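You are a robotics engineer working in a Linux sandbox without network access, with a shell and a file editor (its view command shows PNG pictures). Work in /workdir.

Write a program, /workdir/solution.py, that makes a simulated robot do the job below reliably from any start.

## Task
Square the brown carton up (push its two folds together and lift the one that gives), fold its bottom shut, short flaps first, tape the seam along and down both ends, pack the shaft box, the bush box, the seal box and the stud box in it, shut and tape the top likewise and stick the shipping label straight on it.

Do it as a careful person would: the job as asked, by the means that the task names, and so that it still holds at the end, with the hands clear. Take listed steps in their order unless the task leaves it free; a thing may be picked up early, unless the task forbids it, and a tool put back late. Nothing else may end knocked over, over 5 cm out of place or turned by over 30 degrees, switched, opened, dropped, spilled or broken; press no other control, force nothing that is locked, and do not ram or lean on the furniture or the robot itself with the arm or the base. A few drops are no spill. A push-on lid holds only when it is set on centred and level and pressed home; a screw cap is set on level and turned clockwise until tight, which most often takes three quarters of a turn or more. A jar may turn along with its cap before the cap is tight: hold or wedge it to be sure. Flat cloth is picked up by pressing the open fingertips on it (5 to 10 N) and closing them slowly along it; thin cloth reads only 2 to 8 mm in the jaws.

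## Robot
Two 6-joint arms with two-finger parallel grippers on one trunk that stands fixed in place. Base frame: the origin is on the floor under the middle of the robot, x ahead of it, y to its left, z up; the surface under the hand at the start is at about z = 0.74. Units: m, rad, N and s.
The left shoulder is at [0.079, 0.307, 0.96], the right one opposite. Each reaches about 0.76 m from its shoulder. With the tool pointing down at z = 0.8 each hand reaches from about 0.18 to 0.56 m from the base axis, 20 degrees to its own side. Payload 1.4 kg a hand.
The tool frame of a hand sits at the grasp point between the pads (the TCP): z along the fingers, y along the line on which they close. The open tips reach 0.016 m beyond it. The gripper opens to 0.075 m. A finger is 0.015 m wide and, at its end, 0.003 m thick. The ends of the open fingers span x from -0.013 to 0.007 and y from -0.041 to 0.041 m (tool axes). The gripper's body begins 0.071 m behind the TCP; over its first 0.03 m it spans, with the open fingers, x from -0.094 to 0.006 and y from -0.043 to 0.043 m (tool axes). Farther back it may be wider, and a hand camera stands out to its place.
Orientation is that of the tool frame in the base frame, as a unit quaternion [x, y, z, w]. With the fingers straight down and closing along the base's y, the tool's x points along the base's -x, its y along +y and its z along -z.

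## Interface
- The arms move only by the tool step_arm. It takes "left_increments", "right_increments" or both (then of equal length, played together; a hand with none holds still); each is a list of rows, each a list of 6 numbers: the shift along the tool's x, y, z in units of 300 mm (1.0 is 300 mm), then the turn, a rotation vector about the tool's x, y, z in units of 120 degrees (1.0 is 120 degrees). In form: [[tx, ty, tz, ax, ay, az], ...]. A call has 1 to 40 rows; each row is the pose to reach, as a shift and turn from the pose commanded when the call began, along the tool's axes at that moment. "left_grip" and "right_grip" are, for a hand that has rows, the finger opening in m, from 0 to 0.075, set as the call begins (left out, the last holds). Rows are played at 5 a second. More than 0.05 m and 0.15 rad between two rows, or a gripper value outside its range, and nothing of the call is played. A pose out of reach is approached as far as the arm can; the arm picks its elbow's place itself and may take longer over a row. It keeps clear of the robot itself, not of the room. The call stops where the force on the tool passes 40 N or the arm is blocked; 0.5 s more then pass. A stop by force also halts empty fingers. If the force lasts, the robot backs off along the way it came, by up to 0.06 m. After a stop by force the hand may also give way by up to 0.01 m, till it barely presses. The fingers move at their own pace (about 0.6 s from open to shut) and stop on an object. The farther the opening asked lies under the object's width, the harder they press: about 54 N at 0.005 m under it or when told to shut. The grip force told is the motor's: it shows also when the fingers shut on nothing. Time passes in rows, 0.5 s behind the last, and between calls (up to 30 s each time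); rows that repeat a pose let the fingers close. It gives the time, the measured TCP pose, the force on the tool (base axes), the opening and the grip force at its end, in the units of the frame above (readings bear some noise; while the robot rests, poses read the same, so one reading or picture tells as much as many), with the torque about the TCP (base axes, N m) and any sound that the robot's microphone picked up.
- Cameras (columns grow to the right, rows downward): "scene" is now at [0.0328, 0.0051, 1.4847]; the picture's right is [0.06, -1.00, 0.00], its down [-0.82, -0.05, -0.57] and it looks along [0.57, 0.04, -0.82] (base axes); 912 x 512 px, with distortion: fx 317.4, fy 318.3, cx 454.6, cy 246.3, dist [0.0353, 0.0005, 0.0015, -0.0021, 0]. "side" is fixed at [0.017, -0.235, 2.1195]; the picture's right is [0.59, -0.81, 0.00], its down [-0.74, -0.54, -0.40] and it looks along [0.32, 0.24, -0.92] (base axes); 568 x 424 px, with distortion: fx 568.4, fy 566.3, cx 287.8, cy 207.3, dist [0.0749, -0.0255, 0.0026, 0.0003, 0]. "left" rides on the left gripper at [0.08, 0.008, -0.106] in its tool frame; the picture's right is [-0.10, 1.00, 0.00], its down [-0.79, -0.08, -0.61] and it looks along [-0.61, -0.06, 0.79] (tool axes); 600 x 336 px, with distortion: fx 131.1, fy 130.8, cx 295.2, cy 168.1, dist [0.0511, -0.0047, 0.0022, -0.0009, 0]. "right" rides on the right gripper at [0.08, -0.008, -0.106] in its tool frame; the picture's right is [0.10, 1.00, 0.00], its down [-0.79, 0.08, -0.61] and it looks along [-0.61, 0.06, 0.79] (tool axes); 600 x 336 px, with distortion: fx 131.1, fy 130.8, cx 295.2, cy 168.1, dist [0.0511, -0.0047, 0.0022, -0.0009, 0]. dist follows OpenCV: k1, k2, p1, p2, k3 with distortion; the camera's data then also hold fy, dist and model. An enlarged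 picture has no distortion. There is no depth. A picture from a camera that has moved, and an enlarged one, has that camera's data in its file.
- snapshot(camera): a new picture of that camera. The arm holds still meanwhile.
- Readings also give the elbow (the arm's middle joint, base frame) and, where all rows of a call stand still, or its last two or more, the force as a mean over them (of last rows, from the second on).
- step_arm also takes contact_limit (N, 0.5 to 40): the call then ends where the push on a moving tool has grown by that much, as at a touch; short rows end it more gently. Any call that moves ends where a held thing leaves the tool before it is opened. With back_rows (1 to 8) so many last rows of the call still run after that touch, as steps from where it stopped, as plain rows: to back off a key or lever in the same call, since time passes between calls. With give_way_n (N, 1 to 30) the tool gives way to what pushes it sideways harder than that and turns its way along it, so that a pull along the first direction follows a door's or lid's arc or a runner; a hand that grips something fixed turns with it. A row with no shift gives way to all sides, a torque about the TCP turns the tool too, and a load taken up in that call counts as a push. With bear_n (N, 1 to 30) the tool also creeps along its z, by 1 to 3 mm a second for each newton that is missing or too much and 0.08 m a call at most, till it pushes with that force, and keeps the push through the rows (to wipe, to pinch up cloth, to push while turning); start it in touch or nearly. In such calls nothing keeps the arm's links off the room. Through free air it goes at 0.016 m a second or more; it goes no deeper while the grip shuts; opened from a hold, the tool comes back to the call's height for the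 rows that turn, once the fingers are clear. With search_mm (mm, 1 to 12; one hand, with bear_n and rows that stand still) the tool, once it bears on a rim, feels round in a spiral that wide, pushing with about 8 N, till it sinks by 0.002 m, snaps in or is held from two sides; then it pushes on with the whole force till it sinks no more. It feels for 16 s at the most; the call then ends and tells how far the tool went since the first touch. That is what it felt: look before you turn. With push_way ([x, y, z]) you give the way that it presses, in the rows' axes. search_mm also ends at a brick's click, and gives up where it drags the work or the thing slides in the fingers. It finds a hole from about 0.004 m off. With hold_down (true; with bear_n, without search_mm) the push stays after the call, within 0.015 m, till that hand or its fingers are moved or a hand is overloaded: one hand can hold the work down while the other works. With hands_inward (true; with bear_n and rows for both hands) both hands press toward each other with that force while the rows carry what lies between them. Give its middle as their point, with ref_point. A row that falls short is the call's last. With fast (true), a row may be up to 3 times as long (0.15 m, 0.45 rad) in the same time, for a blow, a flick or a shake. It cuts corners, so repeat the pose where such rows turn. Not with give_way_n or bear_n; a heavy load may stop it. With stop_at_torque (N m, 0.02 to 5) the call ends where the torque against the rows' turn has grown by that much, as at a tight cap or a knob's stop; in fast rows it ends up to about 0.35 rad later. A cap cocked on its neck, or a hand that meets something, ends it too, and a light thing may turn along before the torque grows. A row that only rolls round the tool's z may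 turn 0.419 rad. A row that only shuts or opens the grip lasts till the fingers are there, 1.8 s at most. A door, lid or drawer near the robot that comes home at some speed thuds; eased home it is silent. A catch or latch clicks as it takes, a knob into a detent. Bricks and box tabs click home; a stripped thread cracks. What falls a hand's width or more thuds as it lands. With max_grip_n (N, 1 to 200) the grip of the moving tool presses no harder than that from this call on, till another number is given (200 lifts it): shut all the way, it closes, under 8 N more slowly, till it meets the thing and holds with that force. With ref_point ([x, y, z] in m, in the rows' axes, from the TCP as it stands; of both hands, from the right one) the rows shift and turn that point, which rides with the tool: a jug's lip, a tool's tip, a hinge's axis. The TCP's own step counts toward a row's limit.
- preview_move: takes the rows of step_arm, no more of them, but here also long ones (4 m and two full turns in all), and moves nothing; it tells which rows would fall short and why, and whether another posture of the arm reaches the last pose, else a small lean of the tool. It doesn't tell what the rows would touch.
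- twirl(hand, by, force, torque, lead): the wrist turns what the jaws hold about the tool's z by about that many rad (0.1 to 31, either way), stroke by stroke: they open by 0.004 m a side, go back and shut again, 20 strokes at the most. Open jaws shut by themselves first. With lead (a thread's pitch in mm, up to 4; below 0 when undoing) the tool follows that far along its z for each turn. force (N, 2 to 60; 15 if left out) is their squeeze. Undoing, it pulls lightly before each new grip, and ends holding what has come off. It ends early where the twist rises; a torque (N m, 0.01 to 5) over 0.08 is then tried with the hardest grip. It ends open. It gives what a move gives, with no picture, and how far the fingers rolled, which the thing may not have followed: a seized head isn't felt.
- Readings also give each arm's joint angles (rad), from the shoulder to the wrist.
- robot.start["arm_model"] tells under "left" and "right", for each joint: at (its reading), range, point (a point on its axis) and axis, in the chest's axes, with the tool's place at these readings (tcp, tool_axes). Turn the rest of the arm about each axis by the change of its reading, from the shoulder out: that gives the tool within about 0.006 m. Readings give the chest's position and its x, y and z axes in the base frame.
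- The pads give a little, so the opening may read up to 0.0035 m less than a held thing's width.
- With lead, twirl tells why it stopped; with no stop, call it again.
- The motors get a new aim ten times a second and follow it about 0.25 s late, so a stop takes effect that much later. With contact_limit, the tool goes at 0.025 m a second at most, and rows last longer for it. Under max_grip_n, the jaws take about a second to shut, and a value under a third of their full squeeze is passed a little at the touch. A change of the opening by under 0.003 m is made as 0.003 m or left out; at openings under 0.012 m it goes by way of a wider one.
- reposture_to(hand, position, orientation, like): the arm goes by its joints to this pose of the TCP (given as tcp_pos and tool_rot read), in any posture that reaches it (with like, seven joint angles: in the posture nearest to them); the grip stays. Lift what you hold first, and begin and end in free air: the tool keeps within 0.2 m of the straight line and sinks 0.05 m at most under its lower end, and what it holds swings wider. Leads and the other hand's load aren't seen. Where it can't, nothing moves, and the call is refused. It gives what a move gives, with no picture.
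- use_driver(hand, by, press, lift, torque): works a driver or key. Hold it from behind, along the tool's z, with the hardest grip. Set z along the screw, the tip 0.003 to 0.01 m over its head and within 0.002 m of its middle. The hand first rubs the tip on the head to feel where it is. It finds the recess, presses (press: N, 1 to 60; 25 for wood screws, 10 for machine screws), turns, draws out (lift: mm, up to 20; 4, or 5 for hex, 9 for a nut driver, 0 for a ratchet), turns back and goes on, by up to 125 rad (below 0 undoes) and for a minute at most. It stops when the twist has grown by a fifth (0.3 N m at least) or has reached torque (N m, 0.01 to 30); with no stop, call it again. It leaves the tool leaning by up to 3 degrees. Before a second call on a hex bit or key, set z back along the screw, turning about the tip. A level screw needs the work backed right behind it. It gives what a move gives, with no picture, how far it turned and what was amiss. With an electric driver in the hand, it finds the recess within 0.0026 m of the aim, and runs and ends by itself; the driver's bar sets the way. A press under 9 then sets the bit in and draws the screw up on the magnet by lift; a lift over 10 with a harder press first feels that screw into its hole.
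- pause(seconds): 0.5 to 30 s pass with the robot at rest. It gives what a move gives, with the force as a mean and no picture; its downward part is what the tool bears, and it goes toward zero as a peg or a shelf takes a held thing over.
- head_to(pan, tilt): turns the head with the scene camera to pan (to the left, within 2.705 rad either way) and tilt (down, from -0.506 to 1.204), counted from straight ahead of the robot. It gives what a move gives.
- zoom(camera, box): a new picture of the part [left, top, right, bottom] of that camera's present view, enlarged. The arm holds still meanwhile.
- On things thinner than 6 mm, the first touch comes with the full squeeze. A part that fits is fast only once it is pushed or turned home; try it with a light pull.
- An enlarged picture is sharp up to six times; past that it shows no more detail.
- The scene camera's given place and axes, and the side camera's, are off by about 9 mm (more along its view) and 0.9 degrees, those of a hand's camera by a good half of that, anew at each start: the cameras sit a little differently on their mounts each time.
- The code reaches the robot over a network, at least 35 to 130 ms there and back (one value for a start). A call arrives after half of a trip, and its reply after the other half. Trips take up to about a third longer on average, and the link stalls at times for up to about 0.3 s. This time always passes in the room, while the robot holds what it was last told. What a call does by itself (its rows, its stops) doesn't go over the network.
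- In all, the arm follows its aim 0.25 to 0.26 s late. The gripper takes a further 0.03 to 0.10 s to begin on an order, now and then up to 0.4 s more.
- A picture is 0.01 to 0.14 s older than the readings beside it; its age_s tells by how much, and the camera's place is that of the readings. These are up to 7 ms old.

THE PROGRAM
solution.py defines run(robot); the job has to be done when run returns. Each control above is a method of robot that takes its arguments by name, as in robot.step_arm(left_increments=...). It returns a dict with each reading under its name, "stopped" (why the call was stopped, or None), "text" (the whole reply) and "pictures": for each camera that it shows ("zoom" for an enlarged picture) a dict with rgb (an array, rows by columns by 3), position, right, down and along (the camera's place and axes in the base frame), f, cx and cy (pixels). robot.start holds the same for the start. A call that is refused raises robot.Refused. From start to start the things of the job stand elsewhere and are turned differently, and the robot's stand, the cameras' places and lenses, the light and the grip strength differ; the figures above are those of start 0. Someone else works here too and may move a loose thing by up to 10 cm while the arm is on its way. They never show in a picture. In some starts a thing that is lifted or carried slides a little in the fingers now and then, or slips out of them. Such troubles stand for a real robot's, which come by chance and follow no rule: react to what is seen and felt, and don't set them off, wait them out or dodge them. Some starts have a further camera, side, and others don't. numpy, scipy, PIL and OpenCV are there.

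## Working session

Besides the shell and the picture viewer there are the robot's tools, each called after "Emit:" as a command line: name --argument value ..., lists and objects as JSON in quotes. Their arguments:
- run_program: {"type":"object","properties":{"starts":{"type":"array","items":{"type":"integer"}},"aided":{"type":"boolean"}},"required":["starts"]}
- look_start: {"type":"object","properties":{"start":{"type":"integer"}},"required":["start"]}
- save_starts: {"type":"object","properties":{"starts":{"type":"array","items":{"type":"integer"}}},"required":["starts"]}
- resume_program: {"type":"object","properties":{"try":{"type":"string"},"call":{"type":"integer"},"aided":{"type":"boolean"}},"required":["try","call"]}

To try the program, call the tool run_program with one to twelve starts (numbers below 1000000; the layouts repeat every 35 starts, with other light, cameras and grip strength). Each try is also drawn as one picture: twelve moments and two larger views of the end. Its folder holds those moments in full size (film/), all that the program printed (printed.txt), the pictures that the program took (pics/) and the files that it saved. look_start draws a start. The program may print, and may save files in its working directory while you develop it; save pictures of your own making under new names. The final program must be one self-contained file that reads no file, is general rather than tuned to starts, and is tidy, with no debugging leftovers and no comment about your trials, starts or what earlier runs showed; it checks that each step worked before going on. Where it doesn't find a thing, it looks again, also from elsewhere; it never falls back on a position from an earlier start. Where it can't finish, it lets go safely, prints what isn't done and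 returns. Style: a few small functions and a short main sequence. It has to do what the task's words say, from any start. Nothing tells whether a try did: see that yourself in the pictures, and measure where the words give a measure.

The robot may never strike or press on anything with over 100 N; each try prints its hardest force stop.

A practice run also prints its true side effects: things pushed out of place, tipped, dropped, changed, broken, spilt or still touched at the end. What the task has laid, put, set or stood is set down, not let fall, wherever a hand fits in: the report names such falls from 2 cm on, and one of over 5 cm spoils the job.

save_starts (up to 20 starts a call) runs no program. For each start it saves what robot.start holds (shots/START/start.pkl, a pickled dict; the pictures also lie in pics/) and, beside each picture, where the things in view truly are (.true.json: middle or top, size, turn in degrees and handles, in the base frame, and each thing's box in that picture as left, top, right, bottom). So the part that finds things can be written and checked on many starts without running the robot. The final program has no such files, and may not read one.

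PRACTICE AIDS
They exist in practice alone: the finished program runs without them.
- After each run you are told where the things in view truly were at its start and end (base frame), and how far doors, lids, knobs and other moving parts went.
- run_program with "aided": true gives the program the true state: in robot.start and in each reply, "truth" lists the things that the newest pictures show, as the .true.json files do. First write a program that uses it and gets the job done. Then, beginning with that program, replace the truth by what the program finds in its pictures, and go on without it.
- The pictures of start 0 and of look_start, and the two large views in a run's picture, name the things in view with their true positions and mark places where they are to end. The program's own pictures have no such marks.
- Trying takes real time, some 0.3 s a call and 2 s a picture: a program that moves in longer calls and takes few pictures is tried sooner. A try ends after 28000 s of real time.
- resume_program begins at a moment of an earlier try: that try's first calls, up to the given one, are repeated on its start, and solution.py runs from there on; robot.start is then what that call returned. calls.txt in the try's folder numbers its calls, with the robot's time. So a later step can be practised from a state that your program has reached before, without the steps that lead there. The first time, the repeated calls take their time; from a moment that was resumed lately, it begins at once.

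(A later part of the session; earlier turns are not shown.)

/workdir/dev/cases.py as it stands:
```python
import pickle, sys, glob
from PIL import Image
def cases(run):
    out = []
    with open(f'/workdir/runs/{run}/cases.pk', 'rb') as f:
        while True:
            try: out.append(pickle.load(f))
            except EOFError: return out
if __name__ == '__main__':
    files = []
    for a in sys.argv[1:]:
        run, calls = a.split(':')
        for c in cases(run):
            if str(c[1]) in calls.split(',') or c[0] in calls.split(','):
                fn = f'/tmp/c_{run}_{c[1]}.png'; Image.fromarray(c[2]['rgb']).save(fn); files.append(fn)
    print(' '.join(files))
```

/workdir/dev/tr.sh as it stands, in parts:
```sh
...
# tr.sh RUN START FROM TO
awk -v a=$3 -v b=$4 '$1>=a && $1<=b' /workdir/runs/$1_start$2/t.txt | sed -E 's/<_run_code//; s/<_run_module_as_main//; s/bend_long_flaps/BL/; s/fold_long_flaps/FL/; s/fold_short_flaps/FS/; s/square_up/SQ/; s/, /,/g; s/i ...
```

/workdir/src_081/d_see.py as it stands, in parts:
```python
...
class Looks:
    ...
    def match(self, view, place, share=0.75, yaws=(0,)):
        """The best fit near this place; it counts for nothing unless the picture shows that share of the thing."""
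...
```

View /workdir/runs/081_start40/film.png

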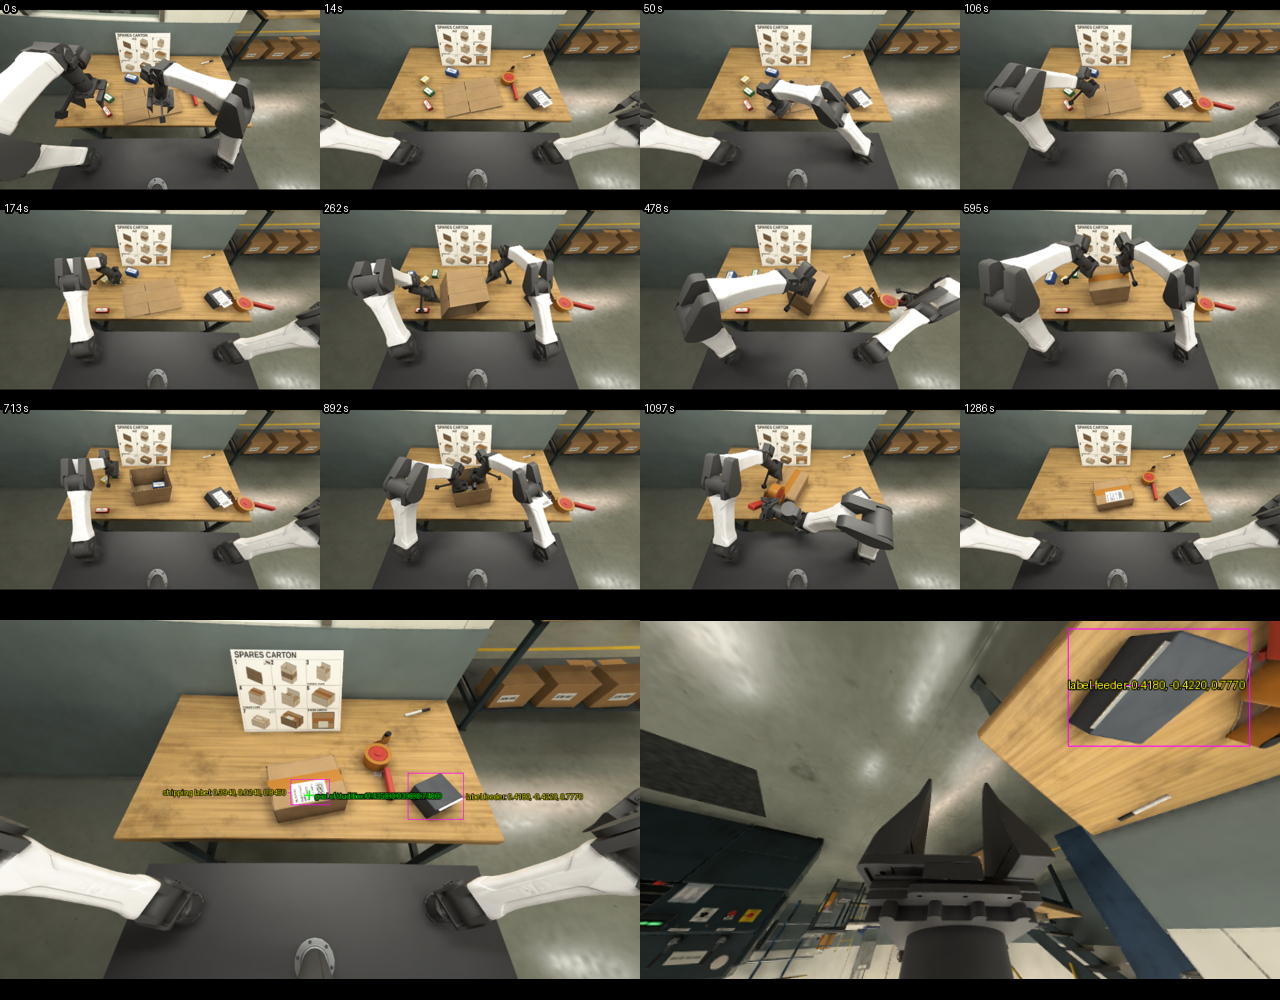

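```bash
cd /workdir; grep -n "roll\|snap" runs/081_start40/t.txt | awk '$1 ~ /^[0-9]+:/' | sed -E 's/<_run_code//' | awk -F: '{print $2}' | awk '$1>640' | cut -c1-200 | head -50; python3 - <<'E'
import sys; sys.path.insert(0,'dev')
from cases import cases
print([(c[0],c[1]) for c in cases('081_start40') if c[1]>640])
E
cat mont.py
```

```text
671 1043 insist<roll<settle C[505, 54, 792]/67/0 bbf=90 btf=88 bw=92 fbf=90 ftf=88 lbf=90 ltf=96 R[17, -181, 332]F[0, 0, 4]o22 red [678, -36, 1018]/-27/90  
674 1045 insist<roll<tape_right_end C[505, 54, 792]/67/0 bbf=90 btf=88 bw=92 fbf=90 ftf=88 lbf=90 ltf=96 R[27, -190, 251]F[0, 0, 4]o22 red [691, -31, 939]/-15/90  
675 1046 insist<roll<tape_right_end C[505, 54, 792]/67/0 bbf=90 btf=88 bw=92 fbf=90 ftf=88 lbf=90 ltf=96 R[26, -190, 248]F[1, 0, 4]o22 red [691, -32, 936]/-20/90  
677 1049 insist<roll<touch C[501, 57, 792]/67/0 bbf=90 btf=90 bw=92 fbf=90 ftf=90 lbf=90 ltf=96 R[25, -166, 235]F[-1, 8, 2]o22 shaf[578, 63, 773]/-30/90 bush[560, -4, 764]/-24/0 seal[503, 95, 758]/159
678 1050 insist<roll<touch C[501, 57, 792]/67/0 bbf=90 btf=90 bw=92 fbf=90 ftf=90 lbf=90 ltf=96 R[25, -160, 235]F[-2, 8, 2]o22 red [663, -24, 925]/-33/90  
679 1051 insist<roll<tape_right_end C[501, 57, 792]/67/0 bbf=90 btf=90 bw=92 fbf=90 ftf=90 lbf=90 ltf=96 R[24, -160, 265]F[-2, 8, 2]o22 red [662, -24, 954]/-40/89 snap, rip 
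681 1052 insist<roll<tape_right_end C[501, 57, 792]/67/0 bbf=90 btf=90 bw=92 fbf=90 ftf=90 lbf=90 ltf=96 R[24, -161, 292]F[-3, 9, 3]o22 red [663, -24, 980]/-43/89 rip 
682 1055 insist<roll<tape_right_end C[501, 57, 792]/67/0 bbf=90 btf=90 bw=92 fbf=90 ftf=90 lbf=90 ltf=96 R[25, -159, 348]F[-1, 0, 5]o22 red [657, -16, 1035]/-14/90 rip 
683 1056 insist<roll<tape_right_end C[501, 57, 792]/67/0 bbf=90 btf=90 bw=92 fbf=90 ftf=90 lbf=90 ltf=96 R[24, -160, 348]F[0, 0, 4]o22   
685 1057 insist<roll<tape_right_end C[501, 57, 792]/67/0 bbf=90 btf=90 bw=92 fbf=90 ftf=90 lbf=90 ltf=96 R[25, -158, 347]F[0, 0, 4]o22 red [657, -17, 1033]/-24/90  
687 1058 insist<roll<tape_right_end C[501, 57, 792]/67/0 bbf=90 btf=90 bw=92 fbf=90 ftf=90 lbf=90 ltf=96 R[26, -137, 337]F[0, 0, 5]o22 red [637, -9, 1024]/-88/89  
689 1059 insist<roll<tape_right_end C[501, 57, 792]/67/0 bbf=90 btf=90 bw=92 fbf=90 ftf=90 lbf=90 ltf=96 R[25, -136, 341]F[0, 0, 5]o22 red [636, -9, 1028]/-74/89  
690 1062 insist<roll<touch C[501, 57, 792]/67/0 bbf=90 btf=90 bw=92 fbf=90 ftf=90 lbf=90 ltf=96 R[25, -131, 306]F[2, -1, 0]o22 red [628, -9, 996]/-152/87  
691 1063 insist<roll<touch C[501, 57, 792]/67/0 bbf=90 btf=90 bw=92 fbf=90 ftf=90 lbf=90 ltf=96 R[31, -135, 309]F[3, -1, -1]o22 red [637, -4, 999]/-41/90 rip 
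694 1064 insist<roll<tape_seam C[501, 57, 792]/67/0 bbf=90 btf=90 bw=92 fbf=90 ftf=90 lbf=90 ltf=96 R[33, -113, 312]F[0, 1, -1]o22 red [623, 5, 1003]/-24/90  
695 1066 insist<roll<tape_seam C[501, 57, 792]/67/0 bbf=90 btf=90 bw=92 fbf=90 ftf=90 lbf=90 ltf=96 R[33, -64, 311]F[-1, 1, -2]o22 red [579, 23, 1004]/-26/90 rip, rip 
697 1068 insist<roll<tape_seam C[501, 57, 792]/67/0 bbf=90 btf=90 bw=92 fbf=90 ftf=90 lbf=90 ltf=96 R[33, -17, 311]F[-1, 1, -2]o22 red [539, 40, 1006]/-27/89 rip 
705 1079 insist<roll<tape_seam C[502, 58, 792]/67/0 bbf=90 btf=90 fbf=90 ftf=90 lbf=90 ltf=96 rtf=90 R[34, 70, 303]F[-3, 2, -3]o22 red [470, 72, 1006]/-26/89 rip 
708 1082 insist<roll<tape_seam C[502, 58, 792]/67/0 bbf=90 btf=90 fbf=90 ftf=90 lbf=90 ltf=96 rtf=90 R[35, 137, 288]F[-3, 2, -4]o22 red [415, 96, 999]/-26/89 rip, rip 
710 1084 insist<roll<tape_seam C[502, 58, 792]/67/0 bbf=90 btf=90 fbf=90 ftf=90 lbf=90 ltf=96 rtf=90 R[35, 190, 273]F[1, 1, -4]o22 red [369, 114, 991]/-26/89 rip 
712 1085 insist<roll<touch C[502, 58, 792]/67/0 bbf=90 btf=90 fbf=90 ftf=90 lbf=90 ltf=96 rtf=90 R[35, 201, 274]F[1, 1, -4]o22 red [359, 119, 991]/-26/89 rip 
713 1086 insist<roll<touch C[502, 58, 792]/67/0 bbf=90 btf=90 fbf=90 ftf=90 lbf=90 ltf=96 rtf=90 R[36, 201, 274]F[1, 1, -4]o22   
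715 1087 insist<roll<tape_seam C[502, 58, 792]/67/0 bbf=90 btf=90 fbf=90 ftf=90 lbf=90 ltf=96 rtf=90 R[37, 224, 274]F[0, 1, -3]o22 red [339, 130, 990]/-25/89 rip 
717 1090 insist<roll<tape_left_end C[502, 58, 792]/67/0 bbf=90 btf=90 fbf=90 ftf=90 lbf=90 ltf=96 rtf=90 R[35, 270, 270]F[1, 0, 4]o22 red [294, 148, 982]/-26/87  
718 1090 insist<roll<tape_left_end C[502, 58, 792]/67/0 bbf=90 btf=90 fbf=90 ftf=90 lbf=90 ltf=96 rtf=90 R[37, 268, 277]F[0, 0, 4]o22 red [296, 148, 989]/-26/88  
719 1091 insist<roll<tape_left_end C[502, 58, 792]/67/0 bbf=90 btf=90 fbf=90 ftf=90 lbf=90 ltf=96 rtf=90 R[36, 268, 277]F[0, 0, 4]o22 red [297, 147, 990]/-26/88  
721 1093 insist<roll<tape_left_end C[502, 58, 792]/67/0 bbf=90 btf=90 fbf=90 ftf=90 lbf=90 ltf=96 rtf=90 R[38, 263, 255]F[-1, 0, 4]o22 red [300, 148, 967]/-25/89  
722 1094 insist<roll<tape_left_end C[502, 58, 792]/67/0 bbf=90 btf=90 fbf=90 ftf=90 lbf=90 ltf=96 rtf=90 R[37, 263, 252]F[0, 0, 3]o22 red [301, 147, 965]/-25/89  
723 1094 insist<roll<tape_left_end C[502, 58, 792]/67/0 bbf=90 btf=90 fbf=90 ftf=90 lbf=90 ltf=96 rtf=90 R[37, 262, 248]F[0, 0, 3]o22 red [301, 146, 961]/-26/88  
725 1096 insist<roll<touch C[502, 58, 792]/67/0 bbf=90 btf=90 fbf=90 ftf=90 lbf=90 ltf=96 rtf=90 R[36, 241, 247]F[-1, -6, 4]o22 red [314, 137, 961]/-28/88 rip 
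726 1098 insist<roll<touch C[502, 58, 792]/67/0 bbf=90 btf=90 fbf=90 ftf=90 lbf=90 ltf=96 rtf=90 R[38, 237, 246]F[1, -5, 4]o22 red [320, 138, 958]/-27/88 rip 
727 1099 insist<roll<tape_left_end C[502, 58, 792]/67/0 bbf=90 btf=90 fbf=90 ftf=90 lbf=90 ltf=96 rtf=90 R[40, 237, 228]F[-1, -6, 3]o22 red [321, 140, 940]/-26/90 rip 
729 1100 insist<roll<tape_left_end C[502, 58, 792]/67/0 bbf=90 btf=90 fbf=90 ftf=90 lbf=90 ltf=96 rtf=90 R[38, 236, 225]F[-1, -7, 3]o22 red [320, 139, 936]/-27/89  
730 1101 insist<roll<tape_left_end C[502, 58, 792]/67/0 bbf=90 btf=90 fbf=90 ftf=90 lbf=90 ltf=96 rtf=90 R[38, 236, 198]F[-1, -7, 3]o22 red [320, 138, 910]/-27/89 snap, rip 
731 1103 insist<roll<tape_left_end C[502, 58, 792]/67/0 bbf=90 btf=90 fbf=90 ftf=90 lbf=90 ltf=96 rtf=90 R[41, 165, 257]F[0, -7, 2]o22 red [374, 123, 950]/-22/91 snap 
733 1105 insist<roll<lay_tape C[502, 58, 792]/67/0 bbf=90 btf=90 fbf=90 ftf=90 lbf=90 ltf=96 rtf=90 R[40, 187, 246]F[-2, -1, 4]o22 red [359, 124, 941]/-27/89  
736 1112 insist<roll<lay_tape C[501, 57, 792]/67/0 btf=90 bw=92 fbf=90 ftf=90 lbf=90 ltf=96 rtf=90 R[39, 194, 238]F[-4, 0, 4]o22 red [350, 123, 934]/-34/87  
738 1114 insist<roll<lay_tape C[501, 57, 792]/67/0 btf=90 bw=92 fbf=90 ftf=90 lbf=90 ltf=96 rtf=90 R[37, 228, 326]F[-2, 0, 4]o22 red [323, 132, 1029]/-31/88  
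[('fit top', 646), ('fit gun', 647), ('fit gun', 650), ('fit gun', 652), ('fit top', 658), ('snap', 662), ('snap', 666), ('fit top shut', 669), ('snap', 672), ('roller', 673), ('snap', 676), ('snap', 680), ('snap', 684), ('roller', 686), ('snap', 688), ('snap', 692), ('roller', 693), ('snap', 696), ('snap', 701), ('fit top shut', 703), ('roller', 704), ('snap', 706), ('roller', 707), ('roller', 709), ('snap', 711), ('roller', 714), ('snap', 716), ('snap', 720), ('snap', 724), ('snap', 728), ('snap', 732), ('snap', 737), ('fit top shut', 746), ('taped', 747), ('fit top shut', 748), ('fit top shut', 755), ('fit top shut', 762), ('fit label', 763), ('fit label', 765), ('snap', 768), ('snap', 772), ('fit label', 777), ('snap', 780), ('snap', 786), ('fit label', 789), ('fit top shut', 790), ('fit gun', 791), ('fit gun', 793), ('fit gun', 805), ('fit gun', 807), ('fit gun', 809), ('fit gun', 822)]
import sys
from PIL import Image
def mont(files,out,cols=2,scale=1.0):
    ims=[Image.open(f).convert('RGB') for f in files]
    if scale!=1: ims=[i.resize((int(i.width*scale),int(i.height*scale)),Image.LANCZOS) for i in ims]
    W=max(i.width for i in ims);H=max(i.height for i in ims)
    rows=(len(ims)+cols-1)//cols
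    m=Image.new('RGB',(W*cols,H*rows))
    for k,i in enumerate(ims): m.paste(i,((k%cols)*W,(k//cols)*H))
    m.save(out)
if __name__=='__main__':
    mont(sys.argv[4:],sys.argv[1],int(sys.argv[2]),float(sys.argv[3]))
```

```bash
cd /workdir; F=$(python3 dev/cases.py 081_start40:676,680,684,747,762,790); python3 mont.py v/a.png 2 0.8 $F
```

```text
(no output)
```

View /workdir/v/a.png

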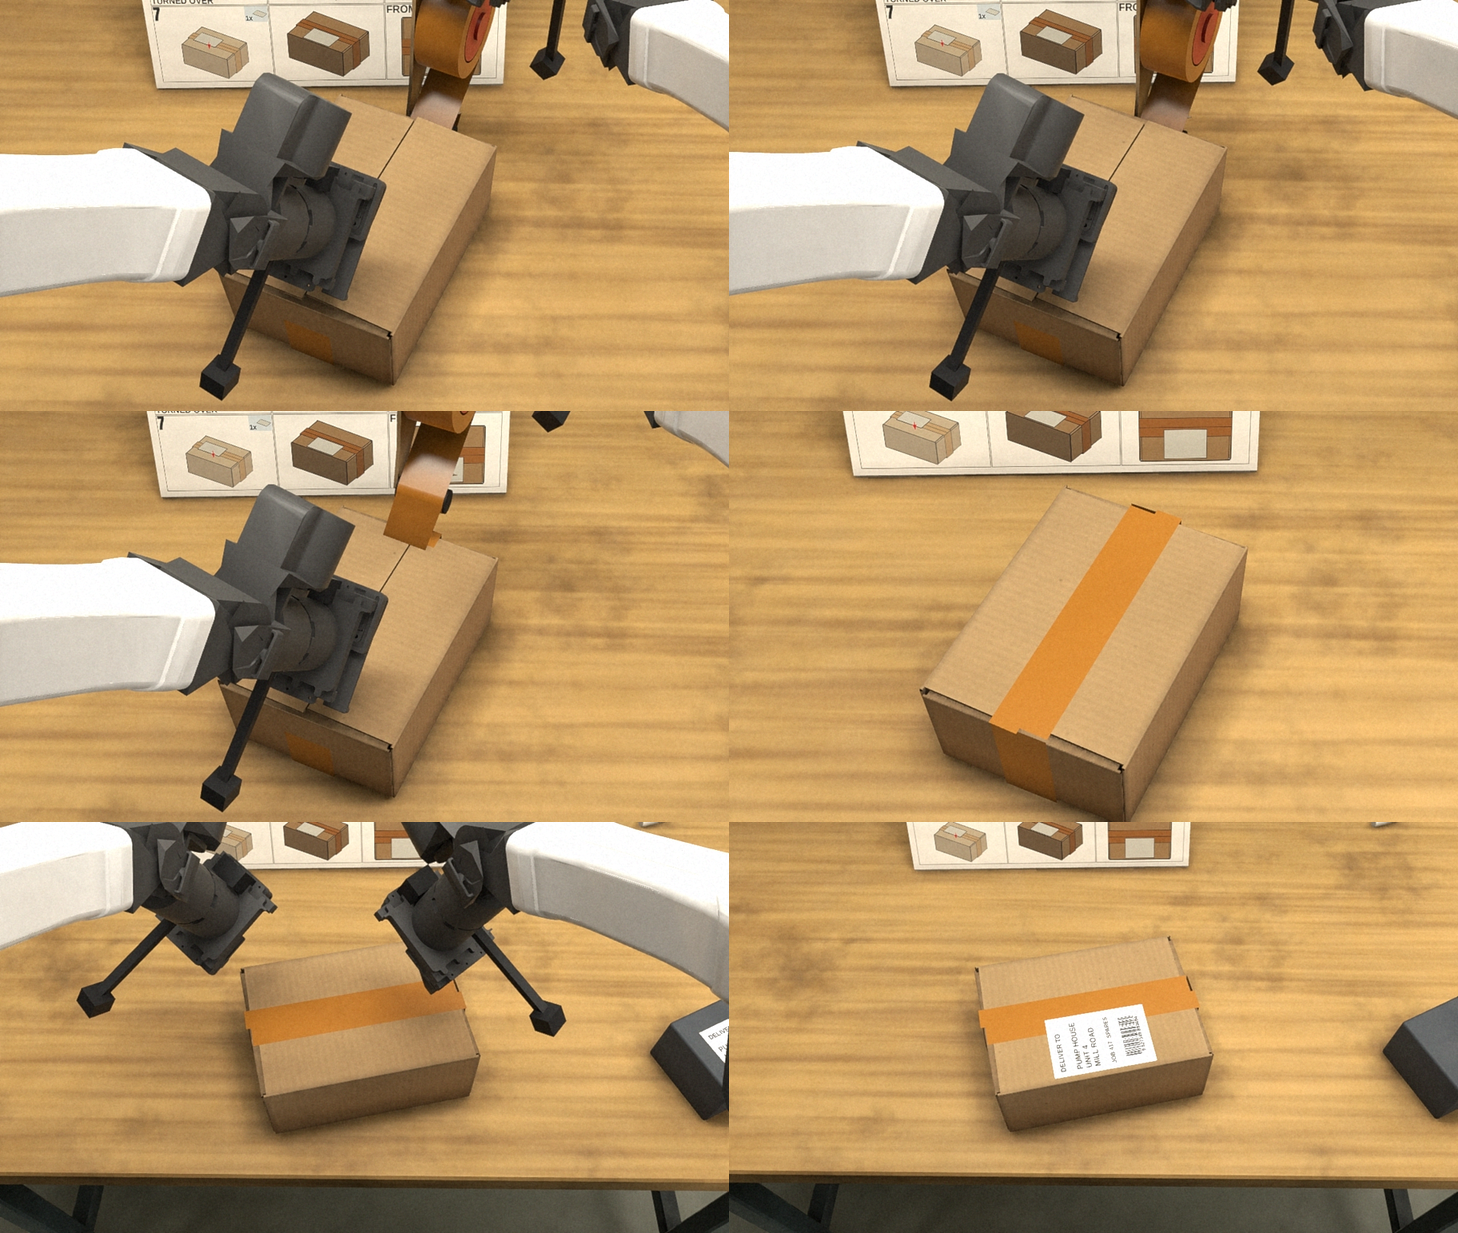

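```bash
cd /workdir; python3 - <<'E'
import sys; sys.path.insert(0,'dev')
from cases import cases
print([(c[0],c[1]) for c in cases('081_start40') if 280<c[1]<420])
E
grep -n "roll" runs/081_start40/t.txt | sed -E 's/<_run_code//' | awk -F: '{print $2}' | awk '$1<330' | cut -c1-40,120-200; for s in 41 39 53 56 44 42; do echo $s; grep "^seam\|^taped " runs/081_start$s/o.txt | cut -c1-60; done
```

```text
[('fit bottom', 284), ('snap', 287), ('snap', 291), ('fit bottom shut', 294), ('snap', 297), ('roller', 298), ('snap', 301), ('snap', 305), ('snap', 309), ('roller', 311), ('snap', 313), ('snap', 317), ('roller', 318), ('snap', 321), ('snap', 326), ('fit bottom shut', 328), ('roller', 329), ('snap', 331), ('roller', 332), ('roller', 334), ('snap', 336), ('roller', 339), ('snap', 341), ('snap', 345), ('snap', 349), ('snap', 353), ('snap', 359), ('fit bottom shut', 368), ('taped', 369), ('fit bottom shut', 370), ('fit bottom shut', 377), ('fit bottom shut', 379), ('fit bottom shut', 381), ('fit bottom shut', 383), ('fit bottom shut', 384), ('snap', 388), ('snap', 392), ('snap', 396), ('fit tipped', 397), ('snap', 401), ('snap', 405), ('snap', 409), ('fit top', 411), ('fit shaft box', 412), ('fit shaft box', 414), ('fit shaft box', 416), ('fit shaft box', 417), ('fit shaft box', 419)]
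296 486 insist<roll<settle C[440, -65, 810, -176, 1105]/-23/90  
299 487 insist<roll<tape_right_end C[4402 red [620, -176, 1023]/-9/91  
300 488 insist<roll<tape_right_end C[4402 red [619, -175, 1017]/-26/90  
302 491 insist<roll<touch C[441, -63, 8797, -163, 1010]/-42/90  
303 492 insist<roll<touch C[440, -63, 8794, -162, 1011]/-12/91  
304 493 insist<roll<tape_right_end C[43922 red [594, -162, 1038]/-31/90 rip 
306 494 insist<roll<tape_right_end C[43822 red [592, -161, 1064]/-26/90 rip 
307 497 insist<roll<tape_right_end C[4362 red [589, -154, 1121]/-1/91 rip 
308 498 insist<roll<tape_right_end C[4362   
310 499 insist<roll<tape_right_end C[4362 red [588, -155, 1118]/-4/91  
312 500 insist<roll<tape_right_end C[43622 red [569, -145, 1110]/-23/90  
314 501 insist<roll<tape_right_end C[4362 red [567, -145, 1112]/-14/90  
315 503 insist<roll<touch C[437, -62, 8761, -145, 1080]/-172/88  
316 504 insist<roll<touch C[437, -62, 8768, -142, 1083]/-25/90 rip 
319 506 insist<roll<tape_seam C[437, -62 [555, -131, 1086]/-26/91  
320 508 insist<roll<tape_seam C[437, -62 [517, -109, 1088]/-31/90 rip 
322 509 insist<roll<tape_seam C[437, -62d [479, -87, 1090]/-31/90 rip 
41
seam 13 0
taped 1 1 bbf=90 bw=92 fbf=90 lbf=100 lw=88 rbf=98
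taped share 1.0 {'far': 90.4, 'left': 100.2, 'near': 90.4, '
seam 13 1
taped 2 2 bbf=90 btf=90 bw=92 fbf=90 ftf=90 lbf=90 ltf=99 lw
taped share 1.0 {'near': 90.2, 'left': 98.9, 'far': 90.3, 'r
39
seam 13 0
taped 1 1 bbf=90 bw=91 fbf=91 lbf=102 lw=89 rbf=100
taped share 1.0 {'far': 89.6, 'near': 90.6, 'left': 101.8, '
53
seam 11 0
taped 1 1 bbf=90 bw=92 fbf=90 lbf=94 lw=88 rbf=94
taped share 1.0 {'left': 93.7, 'near': 90.3, 'right': 93.6, 
56
seam 13 0
taped 2 1 bbf=90 bw=91 fbf=90 lbf=97 lw=89 rbf=94
taped share 1.0 {'far': 90.4, 'near': 90.5, 'left': 97.1, 'r
44
seam 13 0
taped 0 1 bbf=90 bw=92 fbf=90 lbf=98 lw=88 rbf=99
taped share 1.0 {'left': 98.4, 'near': 90.4, 'right': 98.9, 
42
seam 8 0
taped 0 1 bbf=90 bw=92 fbf=90 lbf=94 lw=88 rbf=97
taped share 1.0 {'far': 90.4, 'near': 90.0, 'left': 93.9, 'r
```

```bash
cd /workdir; F=$(python3 dev/cases.py 081_start40:305,309,313,688,369,411); python3 mont.py v/a.png 2 0.8 $F; grep "^roll" runs/081_start42/o.txt | cut -c1-150; grep "^roll" runs/081_start44/o.txt | tail -14 | cut -c1-150
```

```text
roll (-0.16, 0.03, -3) (0, 0) true [-13, -156, 30] read [3, -160, 31] box [-2, 5] est [   3. -160.   31.] pull [-0.7 -0.   0.1] 
roll (-0.163, -0.064, -3) (0, 0) true [-15, -161, -58] read [-1, -165, -59] box [0, 4] est [  -1. -165.  -59.] pull [ 0.7 -0.1 -0.8] 
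roll (-0.163, -0.064, -3) (0, 0) true [-14, -161, -60] read [0, -164, -61] box [0, 4] est [   0. -164.  -61.] pull [ 0.9 -0.1 -1.2] 
roll (-0.1365, -0.064, -3) (7, 0) true [-22, -133, -70] read [-5, -127, -70] box [0, 4] est [  -5. -127.  -70.] pull [ 1.6  0.2 -0.7] 
roll (-0.1365, np.float64(-0.06996738122236423), -3) (7, 0) true [-17, -133, -71] read [-1, -126, -71] box [0, 4] est [  -1. -136.  -71.] pull [ 1.6  
roll (-0.1365, -0.04, -3) (7, 0) true [-20, -132, -46] read [-2, -125, -47] box [-2, 5] est [  -2. -135.  -47.] pull [1.5 0.2 0.3] 
roll (-0.1365, -0.016, -3) (7, 0) true [-15, -131, -20] read [1, -124, -20] box [-1, 7] est [   1. -134.  -20.] pull [0.9 0.1 1. ] 
roll (-0.1365, 0.028, -3) (0, 0) true [-12, -126, 35] read [3, -130, 36] box [0, 7] est [   3. -139.   36.] pull [0.8 0.  0.2] 
roll (-0.1365, 0.028, -3) (0, 0) true [-12, -125, 35] read [2, -129, 35] box [0, 7] est [   2. -138.   35.] pull [ 0.8 -0.1 -0.6] 
roll (-0.1365, 0.028, -3) (0, 0) true [-16, -124, 31] read [0, -127, 30] box [0, 7] est [  -0. -137.   30.] pull [ 1.2 -0.1 -0.9] 
roll (-0.109, 0.028, -3) (0, 0) true [-15, -99, 24] read [1, -102, 26] box [0, 7] est [   1. -111.   26.] pull [ 0.8  0.  -0.5] 
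roll (-0.109, 0.0125, -3) (0, -7) true [-16, -92, 10] read [-1, -96, 9] box [0, 7] est [  -1. -105.    9.] pull [ 1.1 -0.2 -0.2] 
roll (-0.109, 0.0125, -3) (0, -7) true [-15, -94, 11] read [-1, -98, 8] box [0, 7] est [  -1. -107.   12.] pull [ 1.5 -0.3 -0.2] 
roll (-0.08, 0.0125, -6) (0, -7) true [0, -84, 10] read [16, -85, 9] box [0, 7] est [ -0. -86.   8.] pull [1.6 0.1 0.1] rip
roll (-0.05, 0.0125, -10) (0, -7) true [2, -51, 11] read [16, -53, 9] box [0, 7] est [  0. -53.   8.] pull [1.5 0.3 0.2] riprip
roll (-0.02, 0.0125, -15) (0, -7) true [3, -17, 11] read [16, -19, 9] box [0, 7] est [  0. -20.   8.] pull [1.4 0.3 0. ] ripriprip
roll (0.02, 0.0125, -28) (0, -7) true [4, 24, 11] read [15, 23, 9] box [-2, 5] est [-0. 24.  8.] pull [ 1.9 -0.2 -0.5] ripripriprip
roll (0.05, 0.0125, -40) (0, -7) true [3, 55, 11] read [16, 53, 10] box [-2, 5] est [ 2. 54.  9.] pull [ 1.8 -0.5 -0. ] priprip, rip
roll (0.08, 0.0125, -48) (0, -7) true [4, 85, 10] read [14, 82, 10] box [-1, 5] est [ 1. 83.  9.] pull [ 2.6 -1.3 -0.6] prip, riprip
roll (0.09, 0.0125, -48) (0, -7) true [4, 90, 12] read [14, 90, 10] box [-1, 5] est [ 1. 91.  9.] pull [ 2.2 -1.2  0.2] p, ripriprip
roll (0.09, 0.0125, -48) (0, -7) true [6, 89, 12] read [16, 88, 10] box [-1, 5] est [ 2. 90. 13.] pull [ 0.7 -0.2  0.9] p, ripriprip
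roll (0.113, 0.0125, -48) (0, -7) true [9, 101, 11] read [18, 100, 10] box [-1, 5] est [ -3. 111.   9.] pull [ 1.7 -0.6 -0.6] p, ripriprip
roll (0.113, 0.0125, -48) (0, -7) true [9, 101, 12] read [20, 101, 10] box [-1, 5] est [ -1. 112.  10.] pull [ 1.9 -0.6 -0.1] p, ripriprip
roll (0.152, 0.018, -48) (0, 0) true [22, 147, 26] read [31, 144, 29] box [-1, 5] est [ 10. 155.  29.] pull [ 0.9 -0.3 -0.3] p, ripriprip
roll (0.152, 0.018, -48) (0, 0) true [19, 145, 24] read [27, 141, 25] box [-1, 5] est [  6. 152.  24.] pull [-0.5  0.4  0.1] p, ripriprip
roll (0.152, 0.018, -48) (0, 0) true [16, 145, 22] read [26, 141, 23] box [-1, 5] est [  4. 152.  22.] pull [-1.5  0.9  0.4] p, ripriprip
roll (0.15, -0.013, -48) (0, 0) true [14, 142, -12] read [21, 139, -11] box [-1, 5] est [ -1. 150. -12.] pull [-0.6  0.5 -0.2] p, ripriprip
roll (0.1365, -0.013, -48) (-7, 0) true [5, 124, -16] read [15, 114, -12] box [1, -12] est [ -7. 125. -12.] pull [ 4.  -2.8 -3.1] ripripriprip
roll (0.1365, np.float64(-0.011258300851028524), -48) (-7, 0) true [13, 125, -19] read [24, 114, -15] box [1, -12] est [  2. 136. -14.] pull [ 1.8  1.
roll (0.1365, -0.04, -48) (-7, 0) true [18, 124, -40] read [26, 115, -36] box [1, -12] est [  4. 136. -36.] pull [ 0.6  0.7 -1.1] 
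roll (0.1365, -0.04, -48) (-7, 0) true [16, 123, -41] read [26, 113, -37] box [1, -12] est [  4. 135. -36.] pull [-0.5  0.6 -0.6] 
roll (0.1365, -0.064, -48) (-7, 0) true [13, 122, -67] read [23, 113, -63] box [1, -12] est [  1. 135. -63.] pull [-0.3 -0.1 -0.8] 
roll (0.1365, -0.064, -20) (-5, 0) true [25, 127, -48] read [38, 115, -45] box [2, -19] est [ 16. 137. -45.] pull [-0.9 -0.3 -1.7] snap
roll (0.15, -0.06, -25) (0, 0) true [16, 135, -58] read [29, 130, -55] box [2, -19] est [  7. 152. -54.] pull [-1.4  0.1  0.7] snap
roll (0.165, -0.055, -25) (0, 0) true [10, 146, -60] read [22, 142, -57] box [0, -19] est [  0. 164. -56.] pull [-2.6  0.5  1.7] snap
roll (0.17, 0.04, -35) (0, 0) true [9, 148, 38] read [20, 144, 41] box [0, -19] est [ -2. 166.  42.] pull [-2.   0.6  1.3] snap
roll (0.15, -0.013, -48) (0, 0) true [12, 139, -14] read [11, 154, 3] box [-1, 5] est [  4. 153. -11.] pull [-1.6  0.4  0.3] ripripriprip
roll (0.15, -0.013, -48) (0, 0) true [11, 141, -17] read [10, 154, 1] box [-1, 5] est [  3. 152. -13.] pull [-2.4  0.7  0.8] ripripriprip
roll (0.1365, -0.013, -48) (-7, 0) true [0, 118, -20] read [-3, 127, -1] box [5, -19] est [-10. 125. -15.] pull [ 2.7 -3.  -2. ] ripripriprip
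roll (0.1365, np.float64(-0.014847104646728448), -48) (-7, 0) true [8, 118, -27] read [7, 127, -6] box [4, -19] est [ -0. 136. -20.] pull [ 0.9  1.1 -
roll (0.1365, -0.04, -48) (-7, 0) true [11, 117, -43] read [10, 127, -24] box [4, -19] est [  3. 136. -38.] pull [ 0.2  0.4 -0.2] 
roll (0.1365, -0.064, -48) (-7, 0) true [11, 116, -67] read [9, 127, -48] box [4, -19] est [  2. 136. -62.] pull [ 0.   0.1 -0.3] 
roll (0.1365, -0.064, -20) (-5, 0) true [24, 131, -49] read [27, 130, -25] box [4, -19] est [ 20. 139. -39.] pull [-0.6 -0.1 -1.5] snap
roll (0.15, -0.06, -25) (0, 0) true [7, 139, -63] read [13, 145, -39] box [4, -19] est [  6. 155. -53.] pull [ 0.4 -0.5 -0.8] snap
roll (0.165, -0.055, -25) (0, 0) true [-5, 146, -72] read [1, 154, -49] box [3, -19] est [ -6. 163. -63.] pull [ 0.5 -0.4 -0.3] snap
roll (0.17, 0.04, -35) (0, 0) true [8, 150, 34] read [10, 158, 57] box [3, -19] est [  2. 168.  42.] pull [-0.3  0.2 -0. ] snap
roll (-0.16, 0.03, -3) (0, 0) true [41, -162, 10] read [1, -158, 29] box [2, 0] est [   1. -158.   29.] pull [-1.1 -0.3  0.8] 
roll (-0.163, -0.064, -3) (0, 0) true [40, -165, -78] read [-2, -161, -61] box [2, 0] est [  -2. -161.  -61.] pull [ 2.1  0.4 -1.9] 
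roll (-0.163, -0.064, -3) (0, 0) true [41, -169, -80] read [0, -163, -62] box [2, 0] est [   0. -163.  -62.] pull [ 2.6  0.6 -2.6] 
roll (-0.1365, -0.064, -3) (7, 0) true [45, -91, -63] read [4, -86, -43] box [-2, 43] est [  4. -86. -43.] pull [ 7.2  2.4 -9. ] 
```

View /workdir/v/a.png

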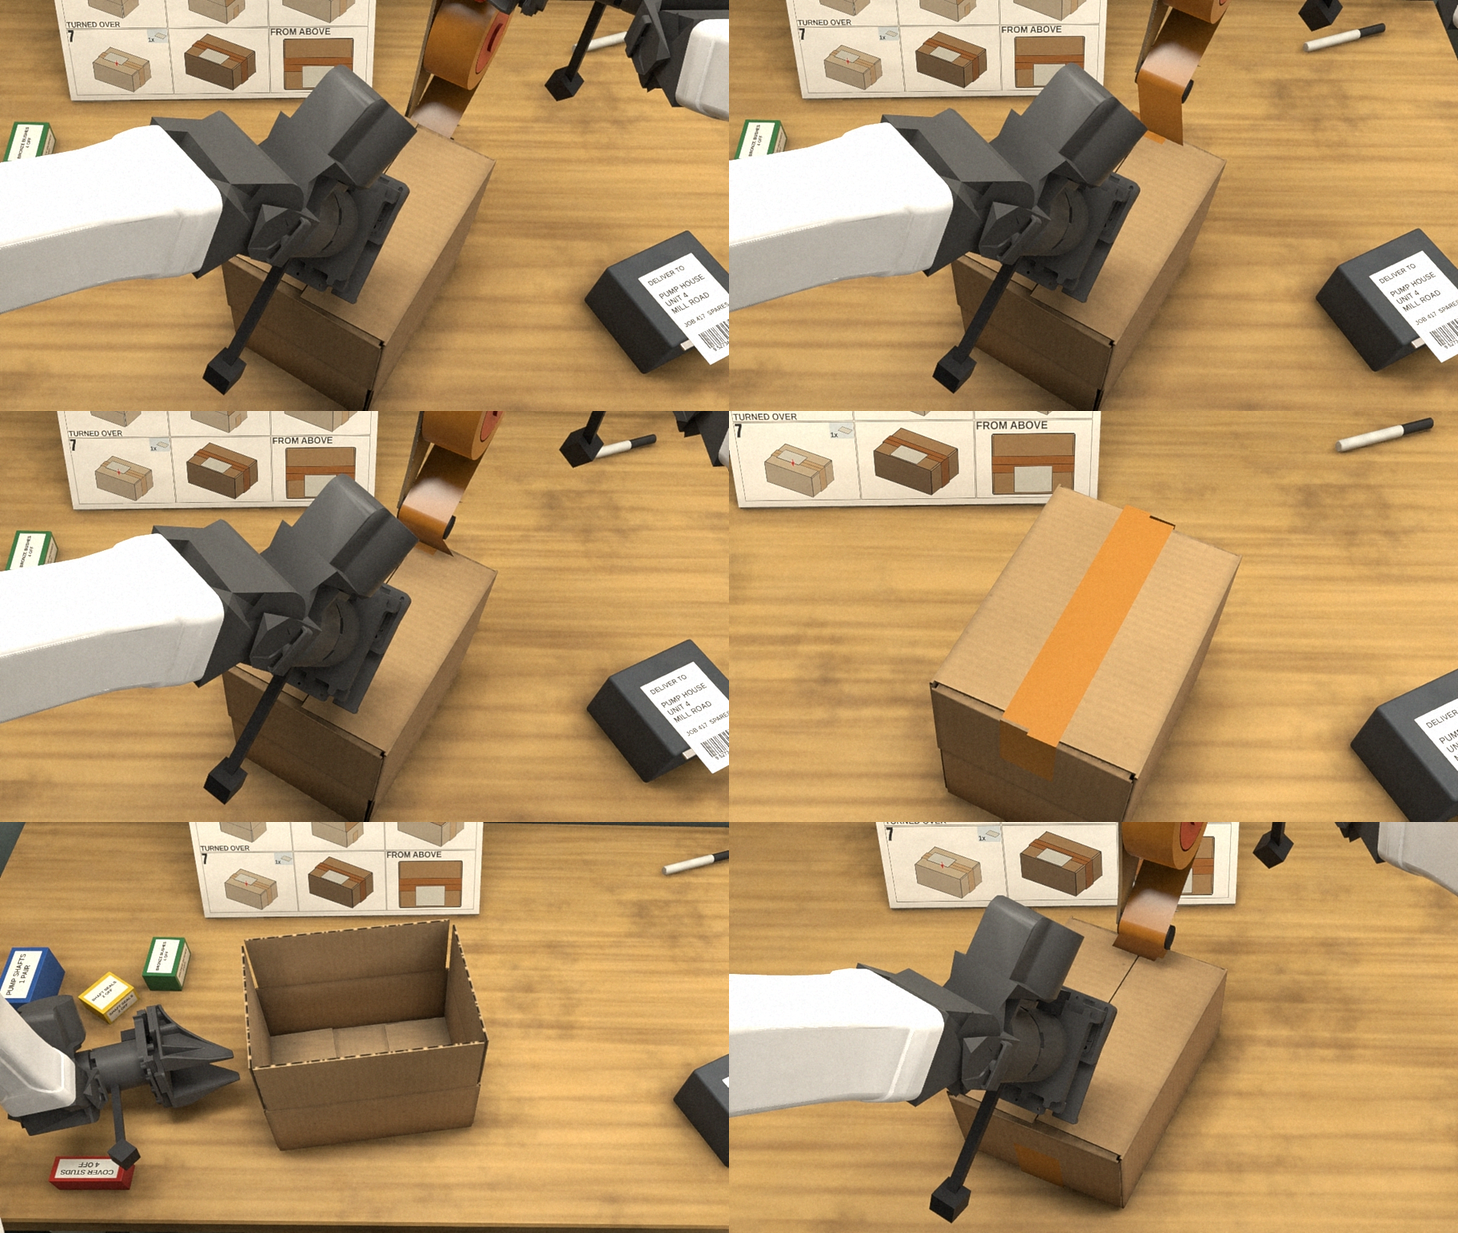

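```bash
cd /workdir; cat > dev/tapes.py <<'E'
import re,sys,glob,os
for d in sorted(glob.glob(f'runs/{sys.argv[1]}_start*')):
    if not os.path.exists(d+'/o.txt'): continue
    L=open(d+'/o.txt').read().split('\n'); T=[l for l in open(d+'/t.txt') if ' insist<roll<' in l or ' roll<' in l]
    rolls=[l for l in L if l.startswith('roll') or l.startswith('   roller ') and 'off' not in l]
    out=[];k=0;calls=[]
    seen=None
    for l in rolls:
        if l.startswith('   roller'): out.append('['+l.split()[1]+']'); continue
        m=re.match(r'roll \((.*?), (.*?), (-?\d+)\) \((.*?)\) true \[(.*?)\] read.*box \[(.*?)\]',l)
        if not m: k+=1; continue
        t=list(map(int,m[5].split(',')));b=list(map(int,m[6].split(',')))
        h=T[k] if k<len(T) else ''; k+=1
        if m[1]=='-0.16': out.append('\n   ')
        if m[4]!='0, 0' or 'rip' in h or 'snap' in h: out.append(f"{t[0]-b[0]}/{t[2] if m[4][0]!='0' else t[1]-b[1]}"+'r'*h.count('rip')+'S'*h.count('snap'))
        elif out[-1]!='|': out.append('|')
    print(d[5:],' '.join(out))
E
python3 dev/tapes.py 081; python3 dev/tapes.py 080; ls runs | sed 's/_start.*//' | sort | uniq -c | tail -8
```

```text
081_start35 
081_start39 
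    | [0.68] | -5/-76 -6/-76 -4/-45r -4/-17r 1/-133r | [0.64] | -11/-94r -4/-103r [0.73] -3/-97r -1/-57r -2/-25r [0.72] 1/-1rr [0.75] 1/35r [0.0] 3/65r 4/74 3/74 [0.63] 2/100r 8/152r | -5/-16r 4/-21 3/-43r 3/-45 2/-70 15/-46S |
081_start40 
    | [0.64] | -7/-62 -5/-62 -5/-35r -6/-9r 2/-134r | [0.66] | -13/-92 -1/-105r [0.69] 2/-99 1/-64r -1/-32r [0.77] 1/13r [0.72] 2/42rr [0.2] 0/74r -1/82r -2/84 [0.6] -2/106r | -10/-14r 4/-18 5/-40r 4/-41r 1/-69 9/-46S | 
    | [0.75] | -11/-65r -10/-65 -12/-36rS -12/-10r -3/-128r | [0.77] | -17/-88 -2/-103r [0.79] 4/-101 -1/-56rr -2/-26r [0.77] -2/16r [0.77] -3/45rr [0.0] -7/77r -5/88r -5/88 [0.39] -3/110r | -11/-19r -6/-24r -1/-42r -3/-46 -6/-72rS 9/-46S |
081_start41 
    | [0.64] | -8/-55r -6/-55 -5/-34r -5/-6r | [0.67] | -9/-88r 2/-99r [0.68] 8/-97r 10/-63r 9/-33r [0.67] 13/0r [0.63] 12/20r [0.35] 9/48r 8/57 5/69r [0.63] 6/106r | -5/-25r 6/-27 5/-51r 4/-53 2/-74 3/-77 11/-43 -9/-86 -9/-86 10/-40 -17/-91S -14/-92 14/-37 | 
    | [0.73] | -9/-57r -10/-57 -8/-32rS -9/-5r -6/-127r [0.75] | -21/-86 3/-106r [0.73] 8/-94r 7/-59r 9/-29r [0.69] 6/-5r [0.71] 3/18r [0.02] 0/49r 4/64r 0/73 [0.72] 4/113r 4/113 | -2/-29r 5/-35 10/-52r 6/-54rS 6/-73 8/-74 15/-41 | -12/158S
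081_start42 
    | [0.58] | -22/-70 -17/-71 -18/-46 -14/-20 | [0.61] | -16/-99 -15/-101 [0.65] 0/-91r 2/-58r 3/-24r [0.73] 6/19r [0.74] 5/50rr [0.18] 5/80r 5/85r 7/84 [0.62] 10/96 10/96 | 4/-16r 12/-19 17/-40 15/-41 12/-67 23/-48S |
081_start44 
    | [0.69] | -5/-73 -3/-73 -4/-40r -2/-14r | [0.75] | -6/-95r 1/-104r [0.72] 7/-97r 4/-60r 3/-30r [0.78] 4/3rr [0.77] 10/32r [0.18] 6/59r 6/67r 5/67 [0.56] 8/92r 10/141r | -5/-20r 4/-27r 7/-43 7/-67 20/-49S | 
    | [0.29] | 47/-63
081_start47 
081_start48 
    | [0.78] | -10/-71 -8/-72 -4/-40r -6/-12r 1/-133r | [0.81] | -8/-94r -3/-105r [0.79] 0/-94r -4/-53r -2/-24r [0.81] -4/17r [0.82] -3/48r [0.23] -5/79r -4/88r -3/87 [0.6] -2/104r | -13/-12r 0/-21 5/-35r 2/-39 -6/-68r 8/-51S |
081_start53 
    | [0.66] | -6/-61 -3/-62 -7/-38r -3/-12r 5/-130r | [0.67] | -12/-88 5/-104r [0.76] 8/-92r 4/-54r 4/-23r [0.77] 4/14r [0.75] 0/43r [0.0] -2/70r -3/81 -3/82 [0.74] 0/103r | 5/-17r 2/-18 4/-42r 1/-46 1/-69 15/-43S |
081_start56 
    | [0.77] | -11/-70 -10/-72 -9/-44r -9/-16r | [0.78] | -8/-98r -1/-103r [0.82] 0/-88r 1/-53r 1/-21r [0.8] 1/13r [0.79] 1/43r [0.14] -1/75r -2/82r -1/83 [0.09] 0/104r | -4/-16r 0/-20 5/-38r 2/-41r 1/-69 13/-48S |
081_start61 
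    | [0.5] | -13/-73 -9/-76 -10/-52r -10/-23r -6/-133r | [0.45] | -8/-98r -8/-98 [0.58] -9/-82 -7/-47r -7/-15r [0.61] -6/19r [0.63] 3/37r [0.41] 6/68r 6/78 5/78 [0.57] 5/102r | -5/-19r 1/-23 6/-42r 5/-44 2/-70 10/-44S |
081_start69 
080_start52 
080_start53 
      1 074
      1 075
     12 076
      3 077
     12 078
      1 079
      2 080
     12 081
```

```bash
cd /workdir; grep "^==" runs/081_start40/o.txt; python3 - <<'E'
import re
L=open('runs/081_start40/calls.txt').read().split('\n')
print(L[:12], L[400:410])
E
F=$(python3 dev/cases.py 081_start39:taped 081_start41:taped 081_start42:taped 081_start44:taped 081_start48:taped 081_start53:taped 081_start56:taped 081_start61:taped); python3 mont.py v/a.png 3 0.55 $F; echo $F
```

```text
== 0 looking over the table: call 0 t 0 cpu 0 real 0
== 1 readying the tape gun: call 22 t 12 cpu 3 real 77
== 2 clearing the table: call 52 t 73 cpu 5 real 293
== 3 squaring the carton: call 160 t 236 cpu 25 real 923
== 4 turning it bottom up: call 187 t 307 cpu 27 real 1228
== 5 folding the short bottom flaps: call 200 t 328 cpu 28 real 1323
== 6 folding the long bottom flaps: call 225 t 390 cpu 30 real 1667
== 7 taping the bottom: call 275 t 454 cpu 36 real 2011
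== 8 turning it upright: call 369 t 575 cpu 43 real 2742
== 9 packing the shaft box: call 409 t 651 cpu 47 real 3079
== 10 packing the bush box: call 437 t 695 cpu 51 real 3268
== 11 packing the seal box: call 461 t 730 cpu 53 real 3418
== 12 packing the stud box: call 506 t 800 cpu 57 real 3683
== 13 folding the short top flaps: call 530 t 836 cpu 59 real 3849
== 14 folding the long top flaps: call 580 t 925 cpu 64 real 4314
== 15 taping the top: call 646 t 1007 cpu 69 real 4699
== 16 sticking the label on: call 747 t 1133 cpu 74 real 5400
== 17 putting the tape gun back: call 789 t 1227 cpu 78 real 5766
== 18 end: call 822 t 1286 real 5936
['1 0.8 s reposture_to', '2 4.0 s step_arm', '3 4.8 s reposture_to', '4 9.3 s step_arm', '5 10.5 s head_to', '6 10.6 s snapshot', '7 11.8 s head_to', '8 11.9 s snapshot', '9 12.3 s snapshot', '10 12.5 s zoom', '11 12.7 s snapshot', '12 13.1 s zoom'] ['401 639.1 s zoom', '402 641.0 s step_arm', '403 644.7 s step_arm', '404 647.6 s step_arm', '405 647.8 s zoom', '406 649.0 s step_arm', '407 650.4 s step_arm', '408 651.4 s step_arm', '409 651.5 s zoom', '410 659.6 s step_arm']
/tmp/c_081_start39_346.png /tmp/c_081_start41_363.png /tmp/c_081_start41_749.png /tmp/c_081_start42_333.png /tmp/c_081_start44_364.png /tmp/c_081_start48_335.png /tmp/c_081_start53_379.png /tmp/c_081_start56_360.png /tmp/c_081_start61_331.png
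```

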